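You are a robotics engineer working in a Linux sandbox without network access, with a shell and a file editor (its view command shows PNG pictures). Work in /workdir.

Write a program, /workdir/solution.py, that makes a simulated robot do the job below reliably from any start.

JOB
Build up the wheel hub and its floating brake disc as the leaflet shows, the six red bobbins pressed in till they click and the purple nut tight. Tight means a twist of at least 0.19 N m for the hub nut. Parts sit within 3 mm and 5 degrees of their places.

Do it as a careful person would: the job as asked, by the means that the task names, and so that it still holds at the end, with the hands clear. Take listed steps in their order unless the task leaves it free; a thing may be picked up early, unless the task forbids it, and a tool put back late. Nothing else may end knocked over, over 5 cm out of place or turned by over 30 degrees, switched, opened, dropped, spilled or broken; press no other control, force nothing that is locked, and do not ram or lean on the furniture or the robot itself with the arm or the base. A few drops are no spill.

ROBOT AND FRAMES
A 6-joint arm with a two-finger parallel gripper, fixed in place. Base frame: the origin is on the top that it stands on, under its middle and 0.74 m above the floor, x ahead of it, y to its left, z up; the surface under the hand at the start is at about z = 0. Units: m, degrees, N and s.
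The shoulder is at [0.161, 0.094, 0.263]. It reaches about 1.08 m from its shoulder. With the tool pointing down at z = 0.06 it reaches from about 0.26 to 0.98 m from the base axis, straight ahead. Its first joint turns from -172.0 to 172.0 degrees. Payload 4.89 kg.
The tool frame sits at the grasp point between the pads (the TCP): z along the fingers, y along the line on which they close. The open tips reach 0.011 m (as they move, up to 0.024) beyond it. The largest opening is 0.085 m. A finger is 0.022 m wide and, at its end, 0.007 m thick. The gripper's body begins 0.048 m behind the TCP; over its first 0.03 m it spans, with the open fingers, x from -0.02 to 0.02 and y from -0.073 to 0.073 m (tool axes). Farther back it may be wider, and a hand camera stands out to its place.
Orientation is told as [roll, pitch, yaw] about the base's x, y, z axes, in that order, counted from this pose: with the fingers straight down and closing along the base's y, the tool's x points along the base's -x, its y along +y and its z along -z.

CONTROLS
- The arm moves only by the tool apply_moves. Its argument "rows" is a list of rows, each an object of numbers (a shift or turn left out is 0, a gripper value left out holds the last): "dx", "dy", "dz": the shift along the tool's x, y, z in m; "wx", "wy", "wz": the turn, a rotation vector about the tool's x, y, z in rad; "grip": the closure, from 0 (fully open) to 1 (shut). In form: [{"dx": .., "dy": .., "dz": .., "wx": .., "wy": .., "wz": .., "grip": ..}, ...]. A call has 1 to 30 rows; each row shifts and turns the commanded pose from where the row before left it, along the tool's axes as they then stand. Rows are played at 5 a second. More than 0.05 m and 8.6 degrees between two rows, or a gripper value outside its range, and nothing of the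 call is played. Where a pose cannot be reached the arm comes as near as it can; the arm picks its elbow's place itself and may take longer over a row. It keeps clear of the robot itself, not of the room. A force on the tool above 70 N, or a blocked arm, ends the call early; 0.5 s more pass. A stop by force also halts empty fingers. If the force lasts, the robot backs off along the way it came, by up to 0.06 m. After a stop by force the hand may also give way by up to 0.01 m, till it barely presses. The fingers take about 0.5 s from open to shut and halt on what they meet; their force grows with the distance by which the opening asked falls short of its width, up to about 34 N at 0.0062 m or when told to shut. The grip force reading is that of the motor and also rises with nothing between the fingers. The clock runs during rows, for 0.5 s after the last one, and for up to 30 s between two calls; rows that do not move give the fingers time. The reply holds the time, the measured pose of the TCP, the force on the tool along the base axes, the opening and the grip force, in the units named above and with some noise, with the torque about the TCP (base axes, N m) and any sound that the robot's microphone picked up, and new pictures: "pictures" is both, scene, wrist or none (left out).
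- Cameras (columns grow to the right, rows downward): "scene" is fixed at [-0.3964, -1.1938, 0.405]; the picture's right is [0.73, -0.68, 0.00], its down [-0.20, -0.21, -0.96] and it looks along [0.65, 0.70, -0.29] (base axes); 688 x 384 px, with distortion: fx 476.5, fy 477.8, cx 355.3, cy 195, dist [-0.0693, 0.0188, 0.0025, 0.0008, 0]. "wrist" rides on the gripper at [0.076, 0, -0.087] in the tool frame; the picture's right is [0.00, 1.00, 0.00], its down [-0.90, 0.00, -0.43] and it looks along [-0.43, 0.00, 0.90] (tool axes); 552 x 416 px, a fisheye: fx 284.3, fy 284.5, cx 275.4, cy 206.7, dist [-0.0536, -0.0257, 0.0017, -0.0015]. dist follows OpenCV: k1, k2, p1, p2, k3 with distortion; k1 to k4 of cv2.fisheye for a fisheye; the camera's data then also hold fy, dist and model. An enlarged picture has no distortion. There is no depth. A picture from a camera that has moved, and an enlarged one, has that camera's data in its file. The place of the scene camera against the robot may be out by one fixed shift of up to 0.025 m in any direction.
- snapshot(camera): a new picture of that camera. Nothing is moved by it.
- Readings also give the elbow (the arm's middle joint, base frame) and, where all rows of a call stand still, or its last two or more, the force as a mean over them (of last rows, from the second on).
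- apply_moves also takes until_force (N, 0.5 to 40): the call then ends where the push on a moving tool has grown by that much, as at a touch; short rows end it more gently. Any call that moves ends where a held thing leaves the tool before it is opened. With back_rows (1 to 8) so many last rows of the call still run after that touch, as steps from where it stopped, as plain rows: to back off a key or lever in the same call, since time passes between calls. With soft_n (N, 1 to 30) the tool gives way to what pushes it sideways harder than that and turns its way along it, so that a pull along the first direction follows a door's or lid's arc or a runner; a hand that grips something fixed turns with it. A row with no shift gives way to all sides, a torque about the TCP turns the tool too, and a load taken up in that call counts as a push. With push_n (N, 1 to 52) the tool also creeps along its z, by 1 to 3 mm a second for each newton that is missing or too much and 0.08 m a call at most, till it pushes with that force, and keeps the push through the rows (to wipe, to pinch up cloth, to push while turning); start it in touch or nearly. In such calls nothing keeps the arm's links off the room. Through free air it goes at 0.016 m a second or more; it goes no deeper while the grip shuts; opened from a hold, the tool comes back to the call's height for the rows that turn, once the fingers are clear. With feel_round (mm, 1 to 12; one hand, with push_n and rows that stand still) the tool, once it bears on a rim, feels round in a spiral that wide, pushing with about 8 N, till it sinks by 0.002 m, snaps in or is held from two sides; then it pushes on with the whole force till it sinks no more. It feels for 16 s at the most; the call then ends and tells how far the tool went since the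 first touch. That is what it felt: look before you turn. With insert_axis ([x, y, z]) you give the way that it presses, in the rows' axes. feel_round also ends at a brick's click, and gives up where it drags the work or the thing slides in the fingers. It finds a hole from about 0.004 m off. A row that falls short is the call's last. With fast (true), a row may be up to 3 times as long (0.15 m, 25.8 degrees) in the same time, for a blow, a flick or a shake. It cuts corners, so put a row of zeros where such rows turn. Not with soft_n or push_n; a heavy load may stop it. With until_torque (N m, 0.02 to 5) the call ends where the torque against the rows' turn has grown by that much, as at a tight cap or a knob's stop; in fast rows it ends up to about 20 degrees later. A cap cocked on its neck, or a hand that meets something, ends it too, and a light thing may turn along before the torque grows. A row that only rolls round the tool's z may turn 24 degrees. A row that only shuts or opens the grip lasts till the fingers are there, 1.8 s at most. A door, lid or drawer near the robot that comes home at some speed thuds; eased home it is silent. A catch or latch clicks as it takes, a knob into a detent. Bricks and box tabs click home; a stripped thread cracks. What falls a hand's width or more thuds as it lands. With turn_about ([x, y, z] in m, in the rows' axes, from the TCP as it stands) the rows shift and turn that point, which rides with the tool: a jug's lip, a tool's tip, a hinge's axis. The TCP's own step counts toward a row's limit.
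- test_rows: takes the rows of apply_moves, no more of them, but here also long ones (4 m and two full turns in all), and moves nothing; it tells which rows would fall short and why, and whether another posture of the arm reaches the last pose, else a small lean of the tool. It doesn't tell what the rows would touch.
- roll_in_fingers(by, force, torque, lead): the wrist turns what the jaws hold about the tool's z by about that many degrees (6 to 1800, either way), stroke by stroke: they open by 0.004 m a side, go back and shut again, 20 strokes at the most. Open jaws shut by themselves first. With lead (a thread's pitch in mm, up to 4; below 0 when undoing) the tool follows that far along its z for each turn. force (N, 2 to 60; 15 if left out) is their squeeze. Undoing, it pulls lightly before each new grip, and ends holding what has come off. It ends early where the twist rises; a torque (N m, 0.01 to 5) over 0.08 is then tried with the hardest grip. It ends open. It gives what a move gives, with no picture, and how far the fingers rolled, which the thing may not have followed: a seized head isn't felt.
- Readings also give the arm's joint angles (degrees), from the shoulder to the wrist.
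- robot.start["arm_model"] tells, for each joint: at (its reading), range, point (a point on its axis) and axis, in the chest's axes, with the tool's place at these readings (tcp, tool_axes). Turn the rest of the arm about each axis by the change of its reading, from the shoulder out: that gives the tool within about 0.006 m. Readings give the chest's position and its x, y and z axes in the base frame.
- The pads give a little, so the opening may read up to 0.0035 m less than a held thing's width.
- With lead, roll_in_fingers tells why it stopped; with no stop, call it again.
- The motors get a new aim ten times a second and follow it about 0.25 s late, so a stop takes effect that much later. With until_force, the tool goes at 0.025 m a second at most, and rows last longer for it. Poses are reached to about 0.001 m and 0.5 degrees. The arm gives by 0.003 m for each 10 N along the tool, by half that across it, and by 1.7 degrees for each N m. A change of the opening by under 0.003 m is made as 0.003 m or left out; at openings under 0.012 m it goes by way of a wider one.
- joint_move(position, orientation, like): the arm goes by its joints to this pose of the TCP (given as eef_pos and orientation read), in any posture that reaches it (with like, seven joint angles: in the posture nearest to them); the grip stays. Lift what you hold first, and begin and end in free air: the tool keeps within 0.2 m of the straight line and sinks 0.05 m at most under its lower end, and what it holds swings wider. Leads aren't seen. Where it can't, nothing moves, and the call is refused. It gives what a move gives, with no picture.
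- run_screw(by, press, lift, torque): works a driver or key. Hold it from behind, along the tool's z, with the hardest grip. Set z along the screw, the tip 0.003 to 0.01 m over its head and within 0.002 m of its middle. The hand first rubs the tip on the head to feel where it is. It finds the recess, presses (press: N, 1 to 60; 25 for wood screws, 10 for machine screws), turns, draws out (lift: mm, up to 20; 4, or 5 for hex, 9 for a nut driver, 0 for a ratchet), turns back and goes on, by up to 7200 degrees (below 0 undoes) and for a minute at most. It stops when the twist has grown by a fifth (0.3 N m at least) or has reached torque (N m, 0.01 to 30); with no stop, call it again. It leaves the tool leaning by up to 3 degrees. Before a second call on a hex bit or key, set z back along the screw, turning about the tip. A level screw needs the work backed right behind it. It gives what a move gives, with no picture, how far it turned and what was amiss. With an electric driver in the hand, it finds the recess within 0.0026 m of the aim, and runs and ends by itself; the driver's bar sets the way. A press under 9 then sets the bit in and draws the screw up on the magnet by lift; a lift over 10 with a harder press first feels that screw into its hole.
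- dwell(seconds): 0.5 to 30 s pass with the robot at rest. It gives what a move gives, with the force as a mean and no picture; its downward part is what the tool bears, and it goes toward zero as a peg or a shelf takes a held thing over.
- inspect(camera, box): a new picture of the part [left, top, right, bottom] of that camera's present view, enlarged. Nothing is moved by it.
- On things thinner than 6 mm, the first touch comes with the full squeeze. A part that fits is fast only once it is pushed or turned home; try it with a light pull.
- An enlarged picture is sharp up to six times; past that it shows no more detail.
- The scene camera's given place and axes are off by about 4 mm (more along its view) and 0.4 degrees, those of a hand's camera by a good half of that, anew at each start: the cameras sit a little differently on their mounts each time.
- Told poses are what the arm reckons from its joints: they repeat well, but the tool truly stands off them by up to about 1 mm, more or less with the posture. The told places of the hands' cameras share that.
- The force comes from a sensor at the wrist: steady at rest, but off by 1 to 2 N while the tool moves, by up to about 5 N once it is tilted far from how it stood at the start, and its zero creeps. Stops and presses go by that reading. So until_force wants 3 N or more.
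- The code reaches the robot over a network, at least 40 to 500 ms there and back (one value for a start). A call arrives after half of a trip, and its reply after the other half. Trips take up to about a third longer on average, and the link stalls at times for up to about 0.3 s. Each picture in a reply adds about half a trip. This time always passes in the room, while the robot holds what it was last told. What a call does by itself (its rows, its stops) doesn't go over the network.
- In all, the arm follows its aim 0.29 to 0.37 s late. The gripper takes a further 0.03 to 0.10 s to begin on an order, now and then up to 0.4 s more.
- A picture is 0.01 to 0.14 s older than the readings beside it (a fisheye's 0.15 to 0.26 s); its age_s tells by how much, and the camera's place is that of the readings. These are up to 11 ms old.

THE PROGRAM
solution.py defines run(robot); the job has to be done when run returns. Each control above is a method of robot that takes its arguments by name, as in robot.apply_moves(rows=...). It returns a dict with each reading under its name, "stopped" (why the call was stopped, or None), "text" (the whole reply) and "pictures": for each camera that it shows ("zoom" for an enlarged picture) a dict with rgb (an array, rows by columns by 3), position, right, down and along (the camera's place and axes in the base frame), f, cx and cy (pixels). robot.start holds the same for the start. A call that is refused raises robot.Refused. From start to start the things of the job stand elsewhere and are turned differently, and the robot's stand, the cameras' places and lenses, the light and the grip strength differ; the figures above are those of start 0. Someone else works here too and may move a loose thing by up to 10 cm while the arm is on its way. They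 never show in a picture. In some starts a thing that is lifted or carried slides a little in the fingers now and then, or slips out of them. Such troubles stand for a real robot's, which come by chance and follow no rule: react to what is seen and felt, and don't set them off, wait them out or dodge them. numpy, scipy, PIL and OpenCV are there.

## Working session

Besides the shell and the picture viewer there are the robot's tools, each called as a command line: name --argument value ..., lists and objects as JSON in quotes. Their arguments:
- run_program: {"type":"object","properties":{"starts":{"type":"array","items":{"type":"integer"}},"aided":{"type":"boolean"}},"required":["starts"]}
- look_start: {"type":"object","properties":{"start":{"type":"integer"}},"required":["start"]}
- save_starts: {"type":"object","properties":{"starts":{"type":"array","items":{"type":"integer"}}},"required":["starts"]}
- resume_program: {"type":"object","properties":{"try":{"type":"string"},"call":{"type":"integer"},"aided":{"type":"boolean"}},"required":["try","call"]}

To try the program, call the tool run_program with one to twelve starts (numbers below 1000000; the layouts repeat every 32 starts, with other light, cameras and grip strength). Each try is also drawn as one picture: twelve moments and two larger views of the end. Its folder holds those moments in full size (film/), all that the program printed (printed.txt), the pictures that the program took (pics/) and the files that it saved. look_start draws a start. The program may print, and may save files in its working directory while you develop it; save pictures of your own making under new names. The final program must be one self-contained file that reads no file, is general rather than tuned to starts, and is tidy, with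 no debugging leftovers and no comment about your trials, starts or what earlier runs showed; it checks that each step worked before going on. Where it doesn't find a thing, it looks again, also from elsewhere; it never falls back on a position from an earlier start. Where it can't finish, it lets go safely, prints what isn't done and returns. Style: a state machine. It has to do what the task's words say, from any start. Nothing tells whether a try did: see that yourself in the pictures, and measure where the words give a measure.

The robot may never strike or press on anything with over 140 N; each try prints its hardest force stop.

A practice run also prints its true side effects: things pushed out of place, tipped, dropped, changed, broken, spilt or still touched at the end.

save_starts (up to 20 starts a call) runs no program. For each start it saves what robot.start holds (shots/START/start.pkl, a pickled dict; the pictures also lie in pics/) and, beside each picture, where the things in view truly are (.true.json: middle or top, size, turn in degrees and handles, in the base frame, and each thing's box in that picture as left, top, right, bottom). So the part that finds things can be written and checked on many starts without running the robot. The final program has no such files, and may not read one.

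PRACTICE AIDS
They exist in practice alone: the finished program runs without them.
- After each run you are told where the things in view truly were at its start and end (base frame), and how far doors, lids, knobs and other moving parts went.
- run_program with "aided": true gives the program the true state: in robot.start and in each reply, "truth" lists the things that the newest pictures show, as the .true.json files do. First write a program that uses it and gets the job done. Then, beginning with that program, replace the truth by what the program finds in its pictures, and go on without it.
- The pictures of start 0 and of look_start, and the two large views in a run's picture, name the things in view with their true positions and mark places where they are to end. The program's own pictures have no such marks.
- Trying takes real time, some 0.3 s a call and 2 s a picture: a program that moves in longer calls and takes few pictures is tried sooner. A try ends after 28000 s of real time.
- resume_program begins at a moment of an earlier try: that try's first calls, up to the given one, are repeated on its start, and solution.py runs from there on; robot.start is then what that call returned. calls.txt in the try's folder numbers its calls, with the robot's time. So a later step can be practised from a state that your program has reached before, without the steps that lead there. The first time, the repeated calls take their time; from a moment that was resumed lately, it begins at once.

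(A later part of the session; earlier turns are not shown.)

View /workdir/my/a.png

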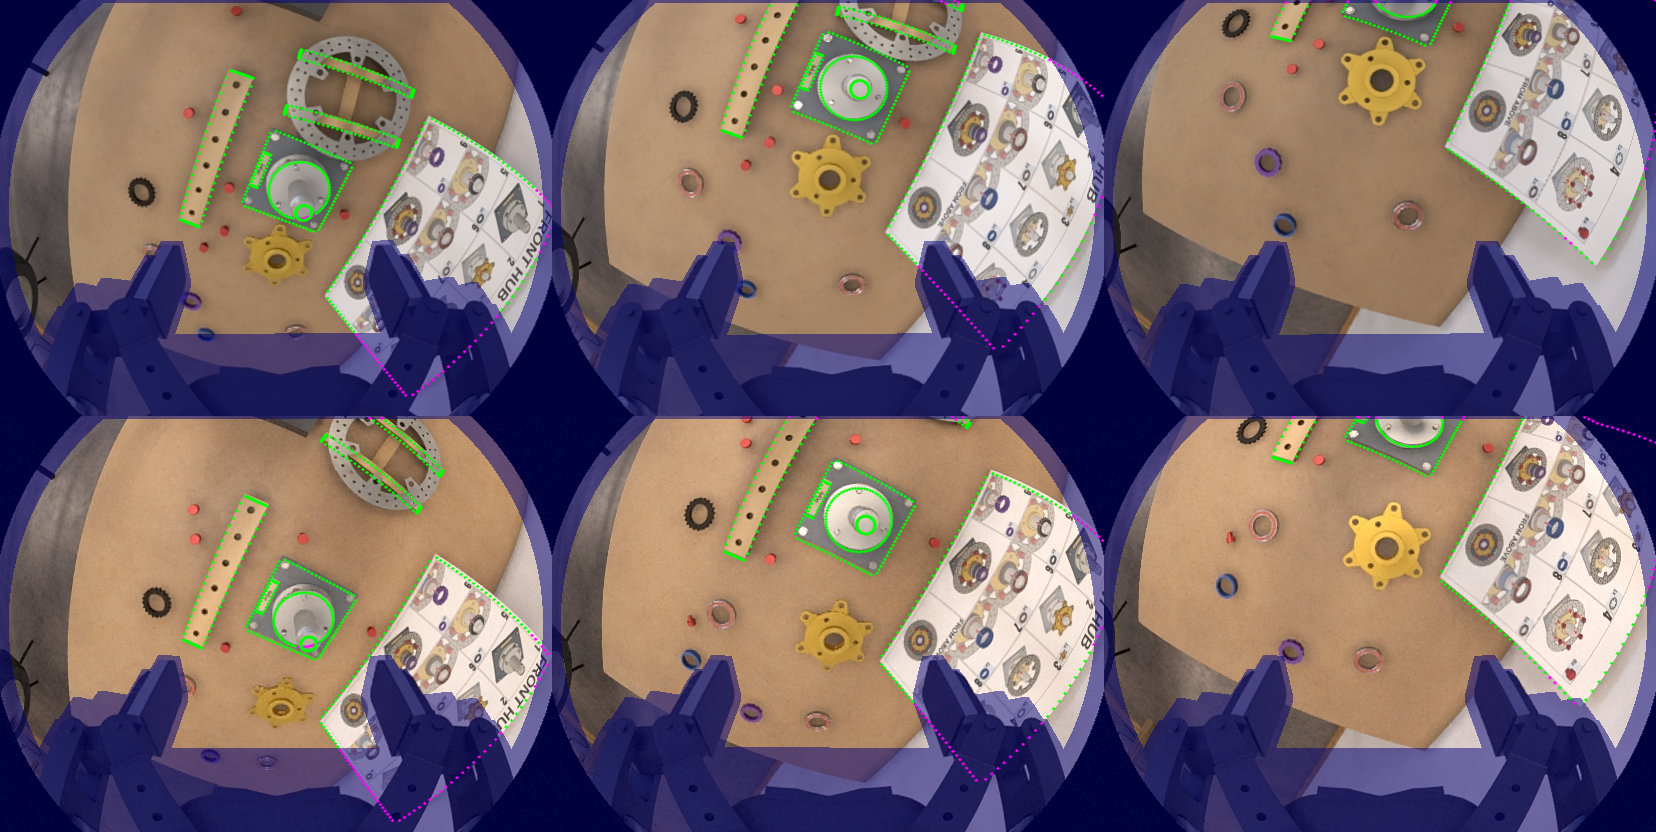

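```bash
cd /workdir/my; ls -la . src; cat src/a_geometry.py src/b_shapes.py
```

```text
.:
total 13980
drwxr-xr-x 3 agent agent    4096 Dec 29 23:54 .
drwxr-xr-x 7 agent agent    4096 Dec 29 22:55 ..
-rw-r--r-- 1 agent agent 2047768 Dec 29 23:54 a.png
-rw-r--r-- 1 agent agent  937496 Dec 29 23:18 b.png
-rw-r--r-- 1 agent agent  369282 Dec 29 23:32 b0.png
-rw-r--r-- 1 agent agent  372045 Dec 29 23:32 b1.png
-rw-r--r-- 1 agent agent  391405 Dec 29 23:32 b2.png
-rw-r--r-- 1 agent agent  406072 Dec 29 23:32 b3.png
-rw-r--r-- 1 agent agent  388820 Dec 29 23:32 b4.png
-rw-r--r-- 1 agent agent  399141 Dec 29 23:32 b5.png
-rw-r--r-- 1 agent agent    4027 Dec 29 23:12 ba.py
-rw-r--r-- 1 agent agent    1696 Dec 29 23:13 ba2.py
-rw-r--r-- 1 agent agent    2831 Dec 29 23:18 ba3.py
-rw-r--r-- 1 agent agent     834 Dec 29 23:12 ba_hub.py
-rw-r--r-- 1 agent agent    2790 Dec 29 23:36 base.py
-rw-r--r-- 1 agent agent 1022654 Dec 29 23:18 c.png
-rw-r--r-- 1 agent agent 1590938 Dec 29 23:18 d.png
-rw-r--r-- 1 agent agent    1770 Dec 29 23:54 dev.py
-rw-r--r-- 1 agent agent    1642 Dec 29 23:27 e1.py
-rw-r--r-- 1 agent agent    1485 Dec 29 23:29 e2.py
-rw-r--r-- 1 agent agent    1434 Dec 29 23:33 e3.py
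-rw-r--r-- 1 agent agent    2264 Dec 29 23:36 e4.py
-rw-r--r-- 1 agent agent    1573 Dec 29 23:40 e5.py
-rw-r--r-- 1 agent agent     942 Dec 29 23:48 e6.py
-rw-r--r-- 1 agent agent    1058 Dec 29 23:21 hand.py
-rw-r--r-- 1 agent agent     619 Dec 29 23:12 hubpar.pkl
-rw-r--r-- 1 agent agent  236343 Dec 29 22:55 layouts.png
-rw-r--r-- 1 agent agent    1763 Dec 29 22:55 layouts.py
-rw-r--r-- 1 agent agent 2970074 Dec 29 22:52 m0.png
-rw-r--r-- 1 agent agent 2964418 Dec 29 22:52 m1.png
-rw-r--r-- 1 agent agent     803 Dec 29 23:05 mont.py
-rw-r--r-- 1 agent agent    1887 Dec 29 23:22 reach.py
-rw-r--r-- 1 agent agent    1638 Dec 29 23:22 reach2.py
-rw-r--r-- 1 agent agent   69644 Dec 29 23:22 reach_pts.pkl
-rw-r--r-- 1 agent agent   31210 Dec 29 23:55 sol.py
drwxr-xr-x 2 agent agent    4096 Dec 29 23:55 src
-rw-r--r-- 1 agent agent    1988 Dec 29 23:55 t.py

src:
total 48
drwxr-xr-x 2 agent agent  4096 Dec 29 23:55 .
drwxr-xr-x 3 agent agent  4096 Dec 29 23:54 ..
-rw-r--r-- 1 agent agent  3209 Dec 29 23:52 a_geometry.py
-rw-r--r-- 1 agent agent  7719 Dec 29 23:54 b_shapes.py
-rw-r--r-- 1 agent agent  4395 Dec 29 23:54 c_robot.py
-rw-r--r-- 1 agent agent 10783 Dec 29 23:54 d_vision.py
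-rw-r--r-- 1 agent agent  5104 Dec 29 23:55 e_find.py
"""Builds up a front wheel hub with a floating brake disc, in the order that its leaflet gives.

The program is a state machine (class Assembly). It rests on three layers: finding things in
pictures, planning round what has been found, and guarded motion. Units are m, N and degrees.
"""
import itertools
from dataclasses import dataclass, field
from functools import cached_property, lru_cache

import cv2
import numpy as np
from scipy.optimize import least_squares
from scipy.spatial.transform import Rotation

# ---------------------------------------------------------------------------------------------
# Poses
# ---------------------------------------------------------------------------------------------

MM = 0.001
X, Y, Z = np.eye(3)
FINGERS_DOWN = np.diag([-1.0, 1.0, -1.0])


def unit(v):
    return v / np.maximum(np.linalg.norm(v, axis=-1, keepdims=True), 1e-12)


def turn(axis, degrees):
    return cv2.Rodrigues(np.asarray(axis, float) * np.radians(degrees))[0]


def heading(v):
    return np.degrees(np.arctan2(v[1], v[0]))


def bearing_to(degrees):
    """The level unit vector with this heading."""
    return np.array([np.cos(np.radians(degrees)), np.sin(np.radians(degrees)), 0.0])


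def wrap(degrees, period=360.0):
    return (degrees + period / 2) % period - period / 2


def angle_between(a, b):
    return np.degrees(np.arccos(np.clip(unit(a) @ unit(b), -1, 1)))


def swing(a, b):
    """The shortest rotation that takes direction a to direction b."""
    axis = np.cross(a, b)
    return turn(unit(axis) if np.linalg.norm(axis) > 1e-9 else X, angle_between(a, b))


def level_distance(a, b):
    return float(np.hypot(a[0] - b[0], a[1] - b[1]))


def tool_axes(yaw, lean=0.0):
    """Fingers down, turned by yaw and leaning about their closing line (camera up if lean > 0)."""
    return turn(Z, yaw) @ turn(Y, lean) @ FINGERS_DOWN


class Pose:
    """A place p and axes R. a @ b chains two poses; pose(points) carries points out of the frame."""

    def __init__(self, p=(0, 0, 0), R=np.eye(3)):
        self.p, self.R = np.array(p, float), R

    def __matmul__(self, other):
        return Pose(self(other.p), self.R @ other.R)

    def __call__(self, points):
        return np.asarray(points) @ self.R.T + self.p

    def inverse(self):
        return Pose(-self.p @ self.R, self.R.T)

    def shifted(self, step):
        return Pose(self.p + step, self.R)

    def spun(self, degrees):
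        return Pose(self.p, self.R @ turn(Z, degrees))

    def rotation_to(self, other):
        return Rotation.from_matrix(self.R.T @ other.R).as_rotvec()

    def angle_to(self, other):
        return np.degrees(np.linalg.norm(self.rotation_to(other)))

    def distance_to(self, other):
        return float(np.linalg.norm(other.p - self.p))

    def toward(self, other, share):
        return Pose(self.p + share * (other.p - self.p), self.R @ cv2.Rodrigues(share * self.rotation_to(other))[0])

    @property
    def axis(self):
        return self.R[:, 2]

    @property
    def tilt(self):
        return angle_between(self.axis, Z)

    @property
    def yaw(self):
        return heading(self.R[:, 1]) - 90


def flat_pose(p, yaw=0.0):
    return Pose(p, turn(Z, yaw))


# ---------------------------------------------------------------------------------------------
# Shapes: solids to keep clear of, and outlines to fit to pictures (sizes given in mm)
# ---------------------------------------------------------------------------------------------


class Solid:
    """A box, or a tube round the z axis, in the frame of its pose."""

    def __init__(self, low, high, bore=None, pose=Pose()):
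        self.low, self.high, self.bore, self.pose = low, high, bore, pose
        self.middle, self.half = (low + high) / 2, (high - low) / 2
        self.centre = pose(self.middle)
        self.reach = np.linalg.norm(self.half if bore is None else self.half[1:])

    def at(self, pose):
        return Solid(self.low, self.high, self.bore, pose @ self.pose)

    def distance(self, points):
        """How far points lie outside of it; negative inside."""
        q = (points - self.centre) @ self.pose.R
        if self.bore is None:
            d = np.abs(q) - self.half
        else:
            r = np.hypot(q[..., 0], q[..., 1])
            radial = np.maximum(r - self.half[0], self.bore - r) if self.bore else r - self.half[0]
            d = np.stack([radial, np.abs(q[..., 2]) - self.half[2]], -1)
        return np.sqrt((np.maximum(d, 0) ** 2).sum(-1)) + np.minimum(d.max(-1), 0)

    def skin(self, step):
        """Points on its surface, about step apart."""
        def spread(a, b):
            return np.linspace(a, b, max(2, int(np.ceil((b - a) / step)) + 1))

        if self.bore is None:
            grid = np.array(list(itertools.product(*map(spread, self.low, self.high))))
            return self.pose(grid[(np.isclose(grid, self.low) | np.isclose(grid, self.high)).any(1)])
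        rings = []
        for r, z in itertools.product(spread(self.bore, self.half[0]), spread(self.low[2], self.high[2])):
            if r in (self.bore, self.half[0]) or z in (self.low[2], self.high[2]):
                a = spread(0, 2 * np.pi * r)[:-1] / max(r, 1e-9)
                rings.append(np.c_[r * np.cos(a), r * np.sin(a), 0 * a + z] + self.middle * [1, 1, 0])
        return self.pose(np.vstack(rings))


def box(x, y, z, pose=Pose()):
    low, high = np.array([x, y, z], float).T * MM
    return Solid(low, high, pose=pose)


def tube(bore, radius, z, centre=(0, 0)):
    x, y = centre[:2]
    return Solid(np.array([x - radius, y - radius, z[0]]) * MM, np.array([x + radius, y + radius, z[1]]) * MM, bore * MM)


def placed(solids, pose):
    return [solid.at(pose) for solid in solids]


def distance_to_any(solids, points):
    return np.min([solid.distance(points) for solid in solids] + [np.ones(points.shape[:-1])], axis=0)


# An outline is an array with one row per edge point: its place, then the edge's direction there.

def circle(radius, z, centre=(0, 0), count=40, arc=(0, 360)):
    a = np.radians(np.linspace(*arc, count, endpoint=False))
    points = np.c_[centre[0] + radius * np.cos(a), centre[1] + radius * np.sin(a), 0 * a + z]
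    return np.c_[points * MM, -np.sin(a), np.cos(a), 0 * a]


def polyline(corners, count):
    corners = np.array(corners, float) * MM
    share = (np.arange(count)[:, None] + 1) / (count + 1)
    return np.vstack([np.c_[a + share * (b - a), np.tile(unit(b - a), (count, 1))]
                      for a, b in zip(corners, corners[1:])])


def rectangle(x, y, z, count):
    return polyline([(x[i], y[j], z) for i, j in ((0, 0), (1, 0), (1, 1), (0, 1), (0, 0))], count)


def repeated(outline, times):
    return np.vstack([moved_outline(outline, flat_pose(0 * Z, 360 * k / times)) for k in range(times)])


def moved_outline(outline, pose):
    return np.c_[pose(outline[:, :3]), outline[:, 3:] @ pose.R.T]


def teeth(count, root, tip, z):
    corners = [(-0.14, tip), (0.14, tip), (0.36, root), (0.64, root), (0.86, tip)]
    return repeated(polyline([bearing_to(a * 360 / count) * r + Z * z for a, r in corners], 1), count)


@dataclass(eq=False)
class Shape:
    """A kind of thing, with its origin in the middle of its underside."""
    name: str
    solids: list
    round_edges: np.ndarray = None      # edges that look the same however the thing is turned
    other_edges: np.ndarray = None
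    period: float = 0                   # the turn that takes it into itself; 0 if it is round
    width: float = 0                    # across the place where the fingers take it

    @cached_property
    def outline(self):
        return np.vstack([e for e in (self.round_edges, self.other_edges) if e is not None])

    @cached_property
    def radius(self):
        return max(np.abs([*s.low[:2], *s.high[:2]]).max() for s in self.solids)

    @cached_property
    def height(self):
        return max(s.high[2] for s in self.solids)

    @cached_property
    def skin(self):
        return np.vstack([s.skin(min(self.radius / 3, 9 * MM)) for s in self.solids])


def ring_shape(name, bore, radius, height, rims, other_edges=None, period=0):
    edges = np.vstack([circle(r, z) for r, z in rims + [(bore, 0.3)]])
    return Shape(name, [tube(bore, radius, (0, height))], edges, other_edges, period, 2 * radius * MM)


HOLE_CIRCLE = 63 * MM
CARRIER = Shape(
    "carrier", [tube(17.8, 27, (0, 19)), tube(26, 51.5, (0, 9)), tube(50, 72.5, (0, 5))],
    np.vstack([circle(26.2, 19), circle(18.5, 19), circle(51, 9, count=60)]),
    np.vstack([repeated(circle(5.2, 5, (63, 0), 14), 6), repeated(circle(4.5, 9, (0, 39), 20), 3)]),
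    period=120, width=54 * MM)
DISC = Shape(
    "brake disc", [tube(74, 100, (0, 4))] + [box((52, 75), (-10, 10), (0, 4), flat_pose(0 * Z, a)) for a in range(0, 360, 60)],
    circle(100, 4, count=90),
    repeated(np.vstack([circle(5.15, 4, (63, 0), 12), circle(74, 4, count=6, arc=(15, 51)),
                        polyline([(73, -12.3, 4), (52, -7, 4), (52, 7, 4), (73, 12.3, 4)], 3)]), 6),
    period=60, width=26.5 * MM)
BOBBIN = Shape("bobbin", [tube(0, 8.5, (10, 20)), tube(0, 4.8, (0, 10))], width=17 * MM)
TOOTHED_RING = ring_shape("toothed ring", 17.8, 29, 9, [(17.8, 9)], teeth(20, 26, 29, 9), period=18)
BEARING = ring_shape("bearing", 17.8, 27.5, 10, [(20.3, 9.4), (24.8, 9.4), (17.8, 9.6), (27.4, 9.6)])
SPACER = ring_shape("spacer", 17.8, 22, 15, [(17.8, 14.4), (21.9, 14.4)])
NUT = ring_shape("nut", 16.55, 25, 12, [(16.55, 12)], teeth(12, 23.5, 25, 12), period=30)

# The hub jig's x axis points away from its label, toward the leaflet.
SPINDLE_TOP = 110.5 * MM
STUDS = Shape("studs", [tube(0, 4, (36, 48.5), 39 * bearing_to(a)) for a in (0, 120, 240)], None,
              repeated(circle(2.5, 48.5, (39, 0), 10), 3), period=120)
HUB = Shape(
    "hub jig",
    [tube(0, 17.5, (36, 110.5)), tube(0, 48, (0, 36)), tube(0, 53, (0, 16)), box((-75, 70), (-70, 70), (0, 8))]
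    + [tube(0, 7, (8, 15), corner) for corner in itertools.product((-62, 58), (-58, 58))],
    np.vstack([circle(48, 36, count=70), circle(11, 110.5)]),
    np.vstack([rectangle((-75, 70), (-70, 70), 8, 20), rectangle((-72.5, -59.5), (-30, 30), 8.2, 8)]))
BOARD = Shape("bobbin board", [box((-20, 20), (-135, 135), (0, 18))], None, rectangle((-20, 20), (-135, 135), 18, 20))
DISC_REST = Shape("disc rest", [box((-53, -37), (-95, 95), (0, 22)), box((37, 53), (-95, 95), (0, 22)),
                                box((-37, 37), (-10, 10), (0, 14))], None,
                  repeated(rectangle((37, 53), (-95, 95), 22, 24), 2), period=180)
# The leaflet's origin is the middle of its lower edge.
LEAFLET = Shape("leaflet", [box((0, 45), (-210, 210), (0, 306), Pose(R=turn(Y, 30))), box((60, 195), (-210, 210), (0, 110)),
                            box((120, 170), (-210, 210), (0, 230))], None,
                polyline([(153, -210, 265), (0, -210, 0), (0, 210, 0), (153, 210, 265), (153, -210, 265)], 30))
```

```bash
cd /workdir/my; cat src/c_robot.py src/d_vision.py
```

```text
# ---------------------------------------------------------------------------------------------
# The robot's own body
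# ---------------------------------------------------------------------------------------------

BASE_AXIS = np.array([0.060, 0.0, 0.263])
UPPER_ARM, FOREARM, WRIST_OFFSET, WRIST_LINK, TOOL_LENGTH = 0.425, 0.392, 0.134, 0.100, 0.242
POST = np.array([-0.082, -0.173, 0.0])
STAND = [box((-130, 152), (-217, 130), (55, 97)), tube(0, 105, (0, 60)), tube(0, 85, (90, 350), BASE_AXIS / MM),
         tube(0, 42, (90, 1200), POST / MM)]
CAMERA_PLACE, CAMERA_SLANT = np.array([0.076, 0.0, -0.087]), 25.5
WIDE_OPEN = 0.085
PAD_HALF_WIDTH = 11 * MM


def closure(opening):
    """The gripper value that gives this opening."""
    return float(np.interp(opening / MM, [0, 8.3, 17, 25, 30, 42, 54, 64, 72, 85], [1, .9, .8, .7, .65, .5, .36, .25, .15, 0]))


def tip_reach(opening):
    """How far the fingertips reach beyond the TCP at this opening."""
    return np.interp(opening / MM, [0, 25, 44, 54, 65, 75, 85], [24, 23.8, 22, 20.3, 18, 15, 11]) * MM


@lru_cache(None)
def hand_solids(opening_mm):
    """The fingertips and the rest of the hand, in the tool's frame."""
    w, t = opening_mm / 2, tip_reach(opening_mm * MM) / MM
    tip = [box((-11, 11), (w, w + 7), (t - 37.5, t)), box((-7.5, 7.5), (w + 7, w + 13.5), (t - 40, t - 6.5))]
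    links = [box((-19.5, 19.5), (w + 5, w + 16), (t - 56, t - 38)), box((-14, 14), (w + 16, w + 32), (t - 56, t - 38)),
             box((-19.5, 19.5), (min(w + 5, 30), w / 2 + 48), (-66, t - 56)), box((-14, 14), (30, 70), (-92, -66))]
    other_side = flat_pose(0 * Z, 180)
    body = [box((-20, 20), (-36, 36), (-80, -48)), tube(0, 38, (-200, -80)), box((-53, -31), (-17, 17), (-118, -82)),
            box((60, 96), (-17, 17), (-116, -80)), box((30, 70), (-15, 15), (-135, -105))]
    return tip + placed(tip, other_side), links + placed(links, other_side) + body


@lru_cache(None)
def hand_skin(opening_mm):
    """Points on the hand, each with the extra room that it is to be given."""
    tips, rest = hand_solids(opening_mm)
    fine, coarse = np.vstack([s.skin(5.5 * MM) for s in tips]), np.vstack([s.skin(16 * MM) for s in rest])
    extra = np.where(coarse[:, 2] > -0.06, 1.5 * MM, 6 * MM)
    return np.vstack([fine, coarse]), np.r_[np.zeros(len(fine)), extra]


@dataclass
class Posture:
    """What a tool pose asks of the arm."""
    strain: float           # 0 where the arm is at ease, 1 and more where it cannot go
    yaw: float              # the tool's yaw, counted on through the last joint's range
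    balls: np.ndarray       # the arm's links, as rows of x, y, z and radius


def posture(tool):
    """Closed-form inverse kinematics with the elbow up."""
    wrist = tool.p - TOOL_LENGTH * tool.axis
    out = level_distance(wrist, BASE_AXIS)
    if out < WRIST_OFFSET + 0.02:
        return Posture(9, 0, np.zeros((0, 4)))
    swivel = heading(wrist - BASE_AXIS) - np.degrees(np.arcsin(WRIST_OFFSET / out))
    ahead, side = bearing_to(swivel), bearing_to(swivel + 90)
    back = unit(np.cross(side, tool.axis))
    knuckle = wrist + WRIST_LINK * back - WRIST_OFFSET * side
    x, z = (knuckle - BASE_AXIS) @ ahead, knuckle[2] - BASE_AXIS[2]
    cosine = (x * x + z * z - UPPER_ARM ** 2 - FOREARM ** 2) / (2 * UPPER_ARM * FOREARM)
    bend = np.arccos(np.clip(cosine, -1, 1))
    shoulder = np.arctan2(x, z) - np.arctan2(FOREARM * np.sin(bend), UPPER_ARM + FOREARM * np.cos(bend))
    pitch = wrap(np.degrees(shoulder + bend + np.arctan2(-back[2], -back @ ahead)) - 100) + 100
    roll = np.degrees(np.arctan2(-back @ tool.R[:, 1], back @ tool.R[:, 0]))
    elbow = BASE_AXIS + UPPER_ARM * (np.sin(shoulder) * ahead + np.cos(shoulder) * Z)
    forearm = np.linspace(elbow, knuckle, 9)
    from_post = np.hypot(*(forearm - POST)[:, :2].T).min()
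    strain = max(0, (cosine - 0.8) / 0.17, (np.degrees(bend) - 140) / 15, (abs(roll) - 145) / 25, (abs(swivel) - 145) / 20,
                 (abs(pitch - 103) - 140) / 20, (abs(angle_between(side, tool.axis) - 90) - 45) / 25,
                 (0.12 - from_post) / 0.035)
    balls = np.vstack([np.c_[forearm[3:], np.full(6, 0.05)], np.c_[np.linspace(knuckle, wrist + WRIST_LINK * back, 3), np.full(3, 0.062)],
                       [[*wrist, 0.062], [*(wrist + 0.05 * tool.axis), 0.05]]])
    return Posture(strain, swivel - roll + wrap(tool.yaw - swivel + roll), balls)


# ---------------------------------------------------------------------------------------------
# Pictures
# ---------------------------------------------------------------------------------------------


def sample(image, uv):
    """Interpolated values of an image at an array of pixel places."""
    flat = uv.reshape(-1, 2).astype(np.float32)
    grid = np.resize(flat, (-(-len(flat) // 1024), 1024, 2))
    values = cv2.remap(image, grid, None, cv2.INTER_LINEAR, borderMode=cv2.BORDER_REPLICATE)
    return values.reshape(-1, *image.shape[2:])[:len(flat)].reshape(uv.shape[:-1] + image.shape[2:])


class View:
    """A picture with its camera. mount corrects the camera's told place and axes."""

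    def __init__(self, picture, mount=np.zeros(6), tool=None, opening=WIDE_OPEN):
        self.rgb, self.mount, self.tool, self.opening = picture["rgb"], mount, tool, opening
        self.told = Pose(picture["position"], np.array([picture["right"], picture["down"], picture["along"]]).T)
        self.focal = np.array([picture["f"], picture.get("fy", picture["f"])])
        self.centre = np.array([picture["cx"], picture["cy"]])
        self.model, self.dist = picture.get("model"), picture.get("dist")

    @property
    def camera(self):
        return self.told @ Pose(self.mount[:3], cv2.Rodrigues(self.mount[3:])[0])

    def project(self, points):
        q = self.camera.inverse()(points)
        xy = q[..., :2] / np.maximum(q[..., 2:], 1e-3)
        r2 = (xy ** 2).sum(-1, keepdims=True)
        if self.model == "fisheye":
            r = np.sqrt(r2) + 1e-12
            a = np.arctan(r)
            xy = xy * a / r * np.polyval([*self.dist[::-1], 1], np.minimum(a, 1.2) ** 2)
        elif self.model:
            xy = xy * np.polyval([self.dist[1], self.dist[0], 1], np.minimum(r2, 1))
        return xy * self.focal + self.centre

    def rays(self, uv):
        xy = ((np.atleast_2d(uv) - self.centre) / self.focal)[None]
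        if self.model:
            undistort = cv2.fisheye.undistortPoints if self.model == "fisheye" else cv2.undistortPoints
            xy = undistort(xy, np.eye(3), np.array(self.dist, float)).reshape(1, -1, 2)
        return unit(np.c_[xy[0], np.ones(xy.shape[1])]) @ self.camera.R.T

    def on_level(self, uv, z):
        """Where the rays through these pixels meet the level z."""
        eye, rays = self.camera.p, self.rays(uv)
        return eye + rays * (z - eye[2]) / np.minimum(rays[:, 2:], -1e-3)

    def pixels_per_metre(self, point):
        return self.focal[0] / np.linalg.norm(point - self.camera.p)

    def cover(self, solids, grow=0):
        """The mask of the pixels that these solids take up."""
        mask = np.zeros(self.rgb.shape[:2], np.uint8)
        to_camera = self.camera.inverse()
        for solid in solids:
            points = solid.skin(max(solid.reach / 3, 3 * MM))
            points = points[unit(to_camera(points))[:, 2] > 0.3]
            if len(points) > 2:
                hull = cv2.convexHull(np.clip(self.project(points), -4000, 4000).round().astype(np.int32))
                cv2.fillConvexPoly(mask, hull, 1)
        return cv2.dilate(mask, np.ones((2 * grow + 1,) * 2, np.uint8)) > 0

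    @cached_property
    def usable(self):
        """1 where the picture shows the room, 0 at its rim and on the hand."""
        mask = np.zeros(self.rgb.shape[:2], bool)
        mask[3:-3, 3:-3] = True
        if self.model == "fisheye":
            v, u = np.indices(mask.shape)
            mask &= np.hypot(u - self.centre[0], v - self.centre[1]) < 0.97 * self.centre[0]
        if self.tool is not None:
            tips, rest = hand_solids(round(self.opening / MM))
            ahead = [solid for solid in tips + rest if solid.low[0] < 0.02]
            mask &= ~self.cover(placed(ahead, self.tool), grow=3)
        return mask.astype(np.float32)

    @cached_property
    def tones(self):
        """The picture with its dark tones lifted, for finding edges."""
        return cv2.GaussianBlur(16 * np.sqrt(self.rgb.astype(np.float32) + 4), (0, 0), 0.9)

    @cached_property
    def colours(self):
        """Per pixel the logs of red / green, of blue / green and of the brightness."""
        log = np.log(cv2.GaussianBlur(self.rgb.astype(np.float32), (0, 0), 0.8) + 6)
        return np.dstack([log[..., 0] - log[..., 1], log[..., 2] - log[..., 1], log.mean(2)])

    @cached_property
    def hues(self):
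        """The colours against that of the table top, which takes out the light and the colour cast."""
        pixels = self.colours[::3, ::3].reshape(-1, 3)
        table = np.array([0.26, -0.33, 4.7])
        for width in (0.2, 0.1, 0.07):
            alike = (np.linalg.norm(pixels[:, :2] - table[:2], axis=1) < width) & (pixels[:, 2] > 3.6)
            if alike.mean() > 0.03:
                table = np.median(pixels[alike], axis=0)
        return (self.colours - table).astype(np.float32)

    def sees(self, points, solids=()):
        """Which points lie in the picture with nothing in front of them."""
        seen = sample(self.usable, self.project(points)) > 0.99
        if solids:
            steps = np.geomspace(1.2 * MM, 0.16, 26)[:, None, None]
            seen &= distance_to_any(solids, points + steps * unit(self.camera.p - points)).min(0) > -0.25 * MM
        return seen

    def normals(self, outline):
        """The pixel places of an outline, and the directions across it in the picture."""
        uv = self.project(outline[:, :3])
        along = unit(self.project(outline[:, :3] + 1e-4 * outline[:, 3:]) - uv)
        return uv, along[:, ::-1] * [1, -1]

    def edge_strength(self, uv, across, blur):
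        """From 0 to 1, how clearly an edge runs through each place, square to the given direction."""
        soft = cv2.GaussianBlur(self.tones, (0, 0), blur)
        gx, gy = (sample(cv2.Sobel(soft, -1, *order) * (blur + 1) / 8, uv) for order in ((1, 0), (0, 1)))
        nx, ny = across[..., :1], across[..., 1:]
        step = np.linalg.norm(gx * nx + gy * ny, axis=-1) - np.linalg.norm(gy * nx - gx * ny, axis=-1)
        return np.tanh(step / 16)

    def nearest_edges(self, uv, across, window):
        """The offsets, in pixels, to the best edge within a window, and whether there is one."""
        steps = np.arange(-window - 1, window + 1.25, 0.5)
        profile = sample(self.tones, uv[:, None] + steps[:, None] * across[:, None])
        slope, steps = np.linalg.norm(profile[:, 2:] - profile[:, :-2], axis=2), steps[1:-1]
        before, here, after = slope[:, :-2], slope[:, 1:-1], slope[:, 2:]
        merit = here * (here >= before) * (here >= after) * np.exp(-0.5 * (steps[1:-1] / window) ** 2)
        best = np.arange(len(uv)), merit.argmax(1)
        a, b, c = before[best], here[best], after[best]
        return steps[1:-1][best[1]] + 0.25 * (a - c) / np.minimum(a - 2 * b + c, -1e-6), merit[best] > 3.5


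# ---------------------------------------------------------------------------------------------
# Fitting shapes to pictures
# ---------------------------------------------------------------------------------------------

ON_A_LEVEL = np.array([50 * MM, 50 * MM, 0, 0, 0, 30])      # how far x, y, z and three turns may be off
ANY_WAY = np.array([50 * MM, 50 * MM, 20 * MM, 15, 15, 30])
MOUNT_PLAY = np.array([2 * MM] * 3 + [np.radians(0.25)] * 3)


def nudged(pose, change):
    return Pose(pose.p + change[:3], cv2.Rodrigues(np.radians(change[3:]))[0] @ pose.R)


def outline_scores(views, outline, poses, blur, solids=()):
    """For each pose, how well the outline lies on edges."""
    total, count = np.zeros(len(poses)), np.zeros(len(poses))
    for view in views:
        edges = np.vstack([moved_outline(outline, pose) for pose in poses])
        uv, across = view.normals(edges)
        seen = view.sees(edges[:, :3], solids).reshape(len(poses), -1)
        strength = view.edge_strength(uv, across, max(0.6, blur * view.pixels_per_metre(poses[0].p)))
        total += (strength.reshape(seen.shape) * seen).sum(1)
        count += seen.sum(1)
    return total / np.maximum(count, 0.5 * count.max() + 1)


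def search_shape(views, shape, pose, span, solids=(), any_turn=True):
    """The pose within span of the given one, along its own plane, whose outline lies best on edges."""
    def best(outline, poses, blur):
        shown = np.any([v.sees(pose(outline[:, :3]), placed(shape.solids, pose) + list(solids)) for v in views], axis=0)
        return poses[np.argmax(outline_scores(views, outline[shown], poses, blur))] if shown.sum() > 8 else pose

    outline = shape.round_edges if any_turn and shape.round_edges is not None else shape.outline
    while span > 1.2 * MM:
        steps = np.linspace(-span, span, 17)
        pose = best(outline, [pose @ Pose((x, y, 0)) for x in steps for y in steps], span / 12)
        span /= 5
    if any_turn and shape.period:
        turns = np.arange(0, shape.period, np.degrees(0.8 * MM / shape.radius)) - shape.period / 2
        pose = best(shape.other_edges, [pose.spun(a) for a in turns], 0.6 * MM)
    return pose


def fit_shape(views, shape, pose, play, solids=(), windows=(2.5, 1.5, 0.9, 0.6), mount=None):
    """Draws an outline onto the edges in the views. Gives its pose and the share of it that is met.

    If the views' common mount is given, that is adjusted too.
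    """
    spread = np.r_[play, MOUNT_PLAY * (mount is not None)]
    free, values, share = spread > 0, np.zeros(12), 0.0

    def apply(x):
        values[free] = x * spread[free]
        if mount is not None:
            mount[:] = values[6:]
        return nudged(pose, values[:6])

    def misses(x):
        now = apply(x)
        gaps = [((view.project(now(points)) - target) * across).sum(1) / unit_px for view, points, target, across, unit_px in pairs]
        return np.concatenate(gaps + [0.5 * x])

    x = np.zeros(free.sum())
    for window in windows:
        now, pairs, seen_count = apply(x), [], 0
        edges = moved_outline(shape.outline, now)
        for view in views:
            scale = view.pixels_per_metre(now.p) * MM
            uv, across = view.normals(edges)
            offset, found = view.nearest_edges(uv, across, max(2.0, window * scale))
            seen = view.sees(edges[:, :3], placed(shape.solids, now) + list(solids))
            seen_count += seen.sum()
            use = seen & found
            pairs.append((view, shape.outline[use, :3], (uv + offset[:, None] * across)[use], across[use],
                          max(0.6, window * scale / 3)))
        if sum(len(pair[1]) for pair in pairs) < 12:
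            return pose, 0.0
        x = least_squares(misses, x, loss="cauchy", max_nfev=12, x_scale="jac").x
        share = (np.abs(misses(x)[:-len(x)]) < 1.5).sum() / max(seen_count, 0.3 * len(shape.outline))
    return apply(x), share
```

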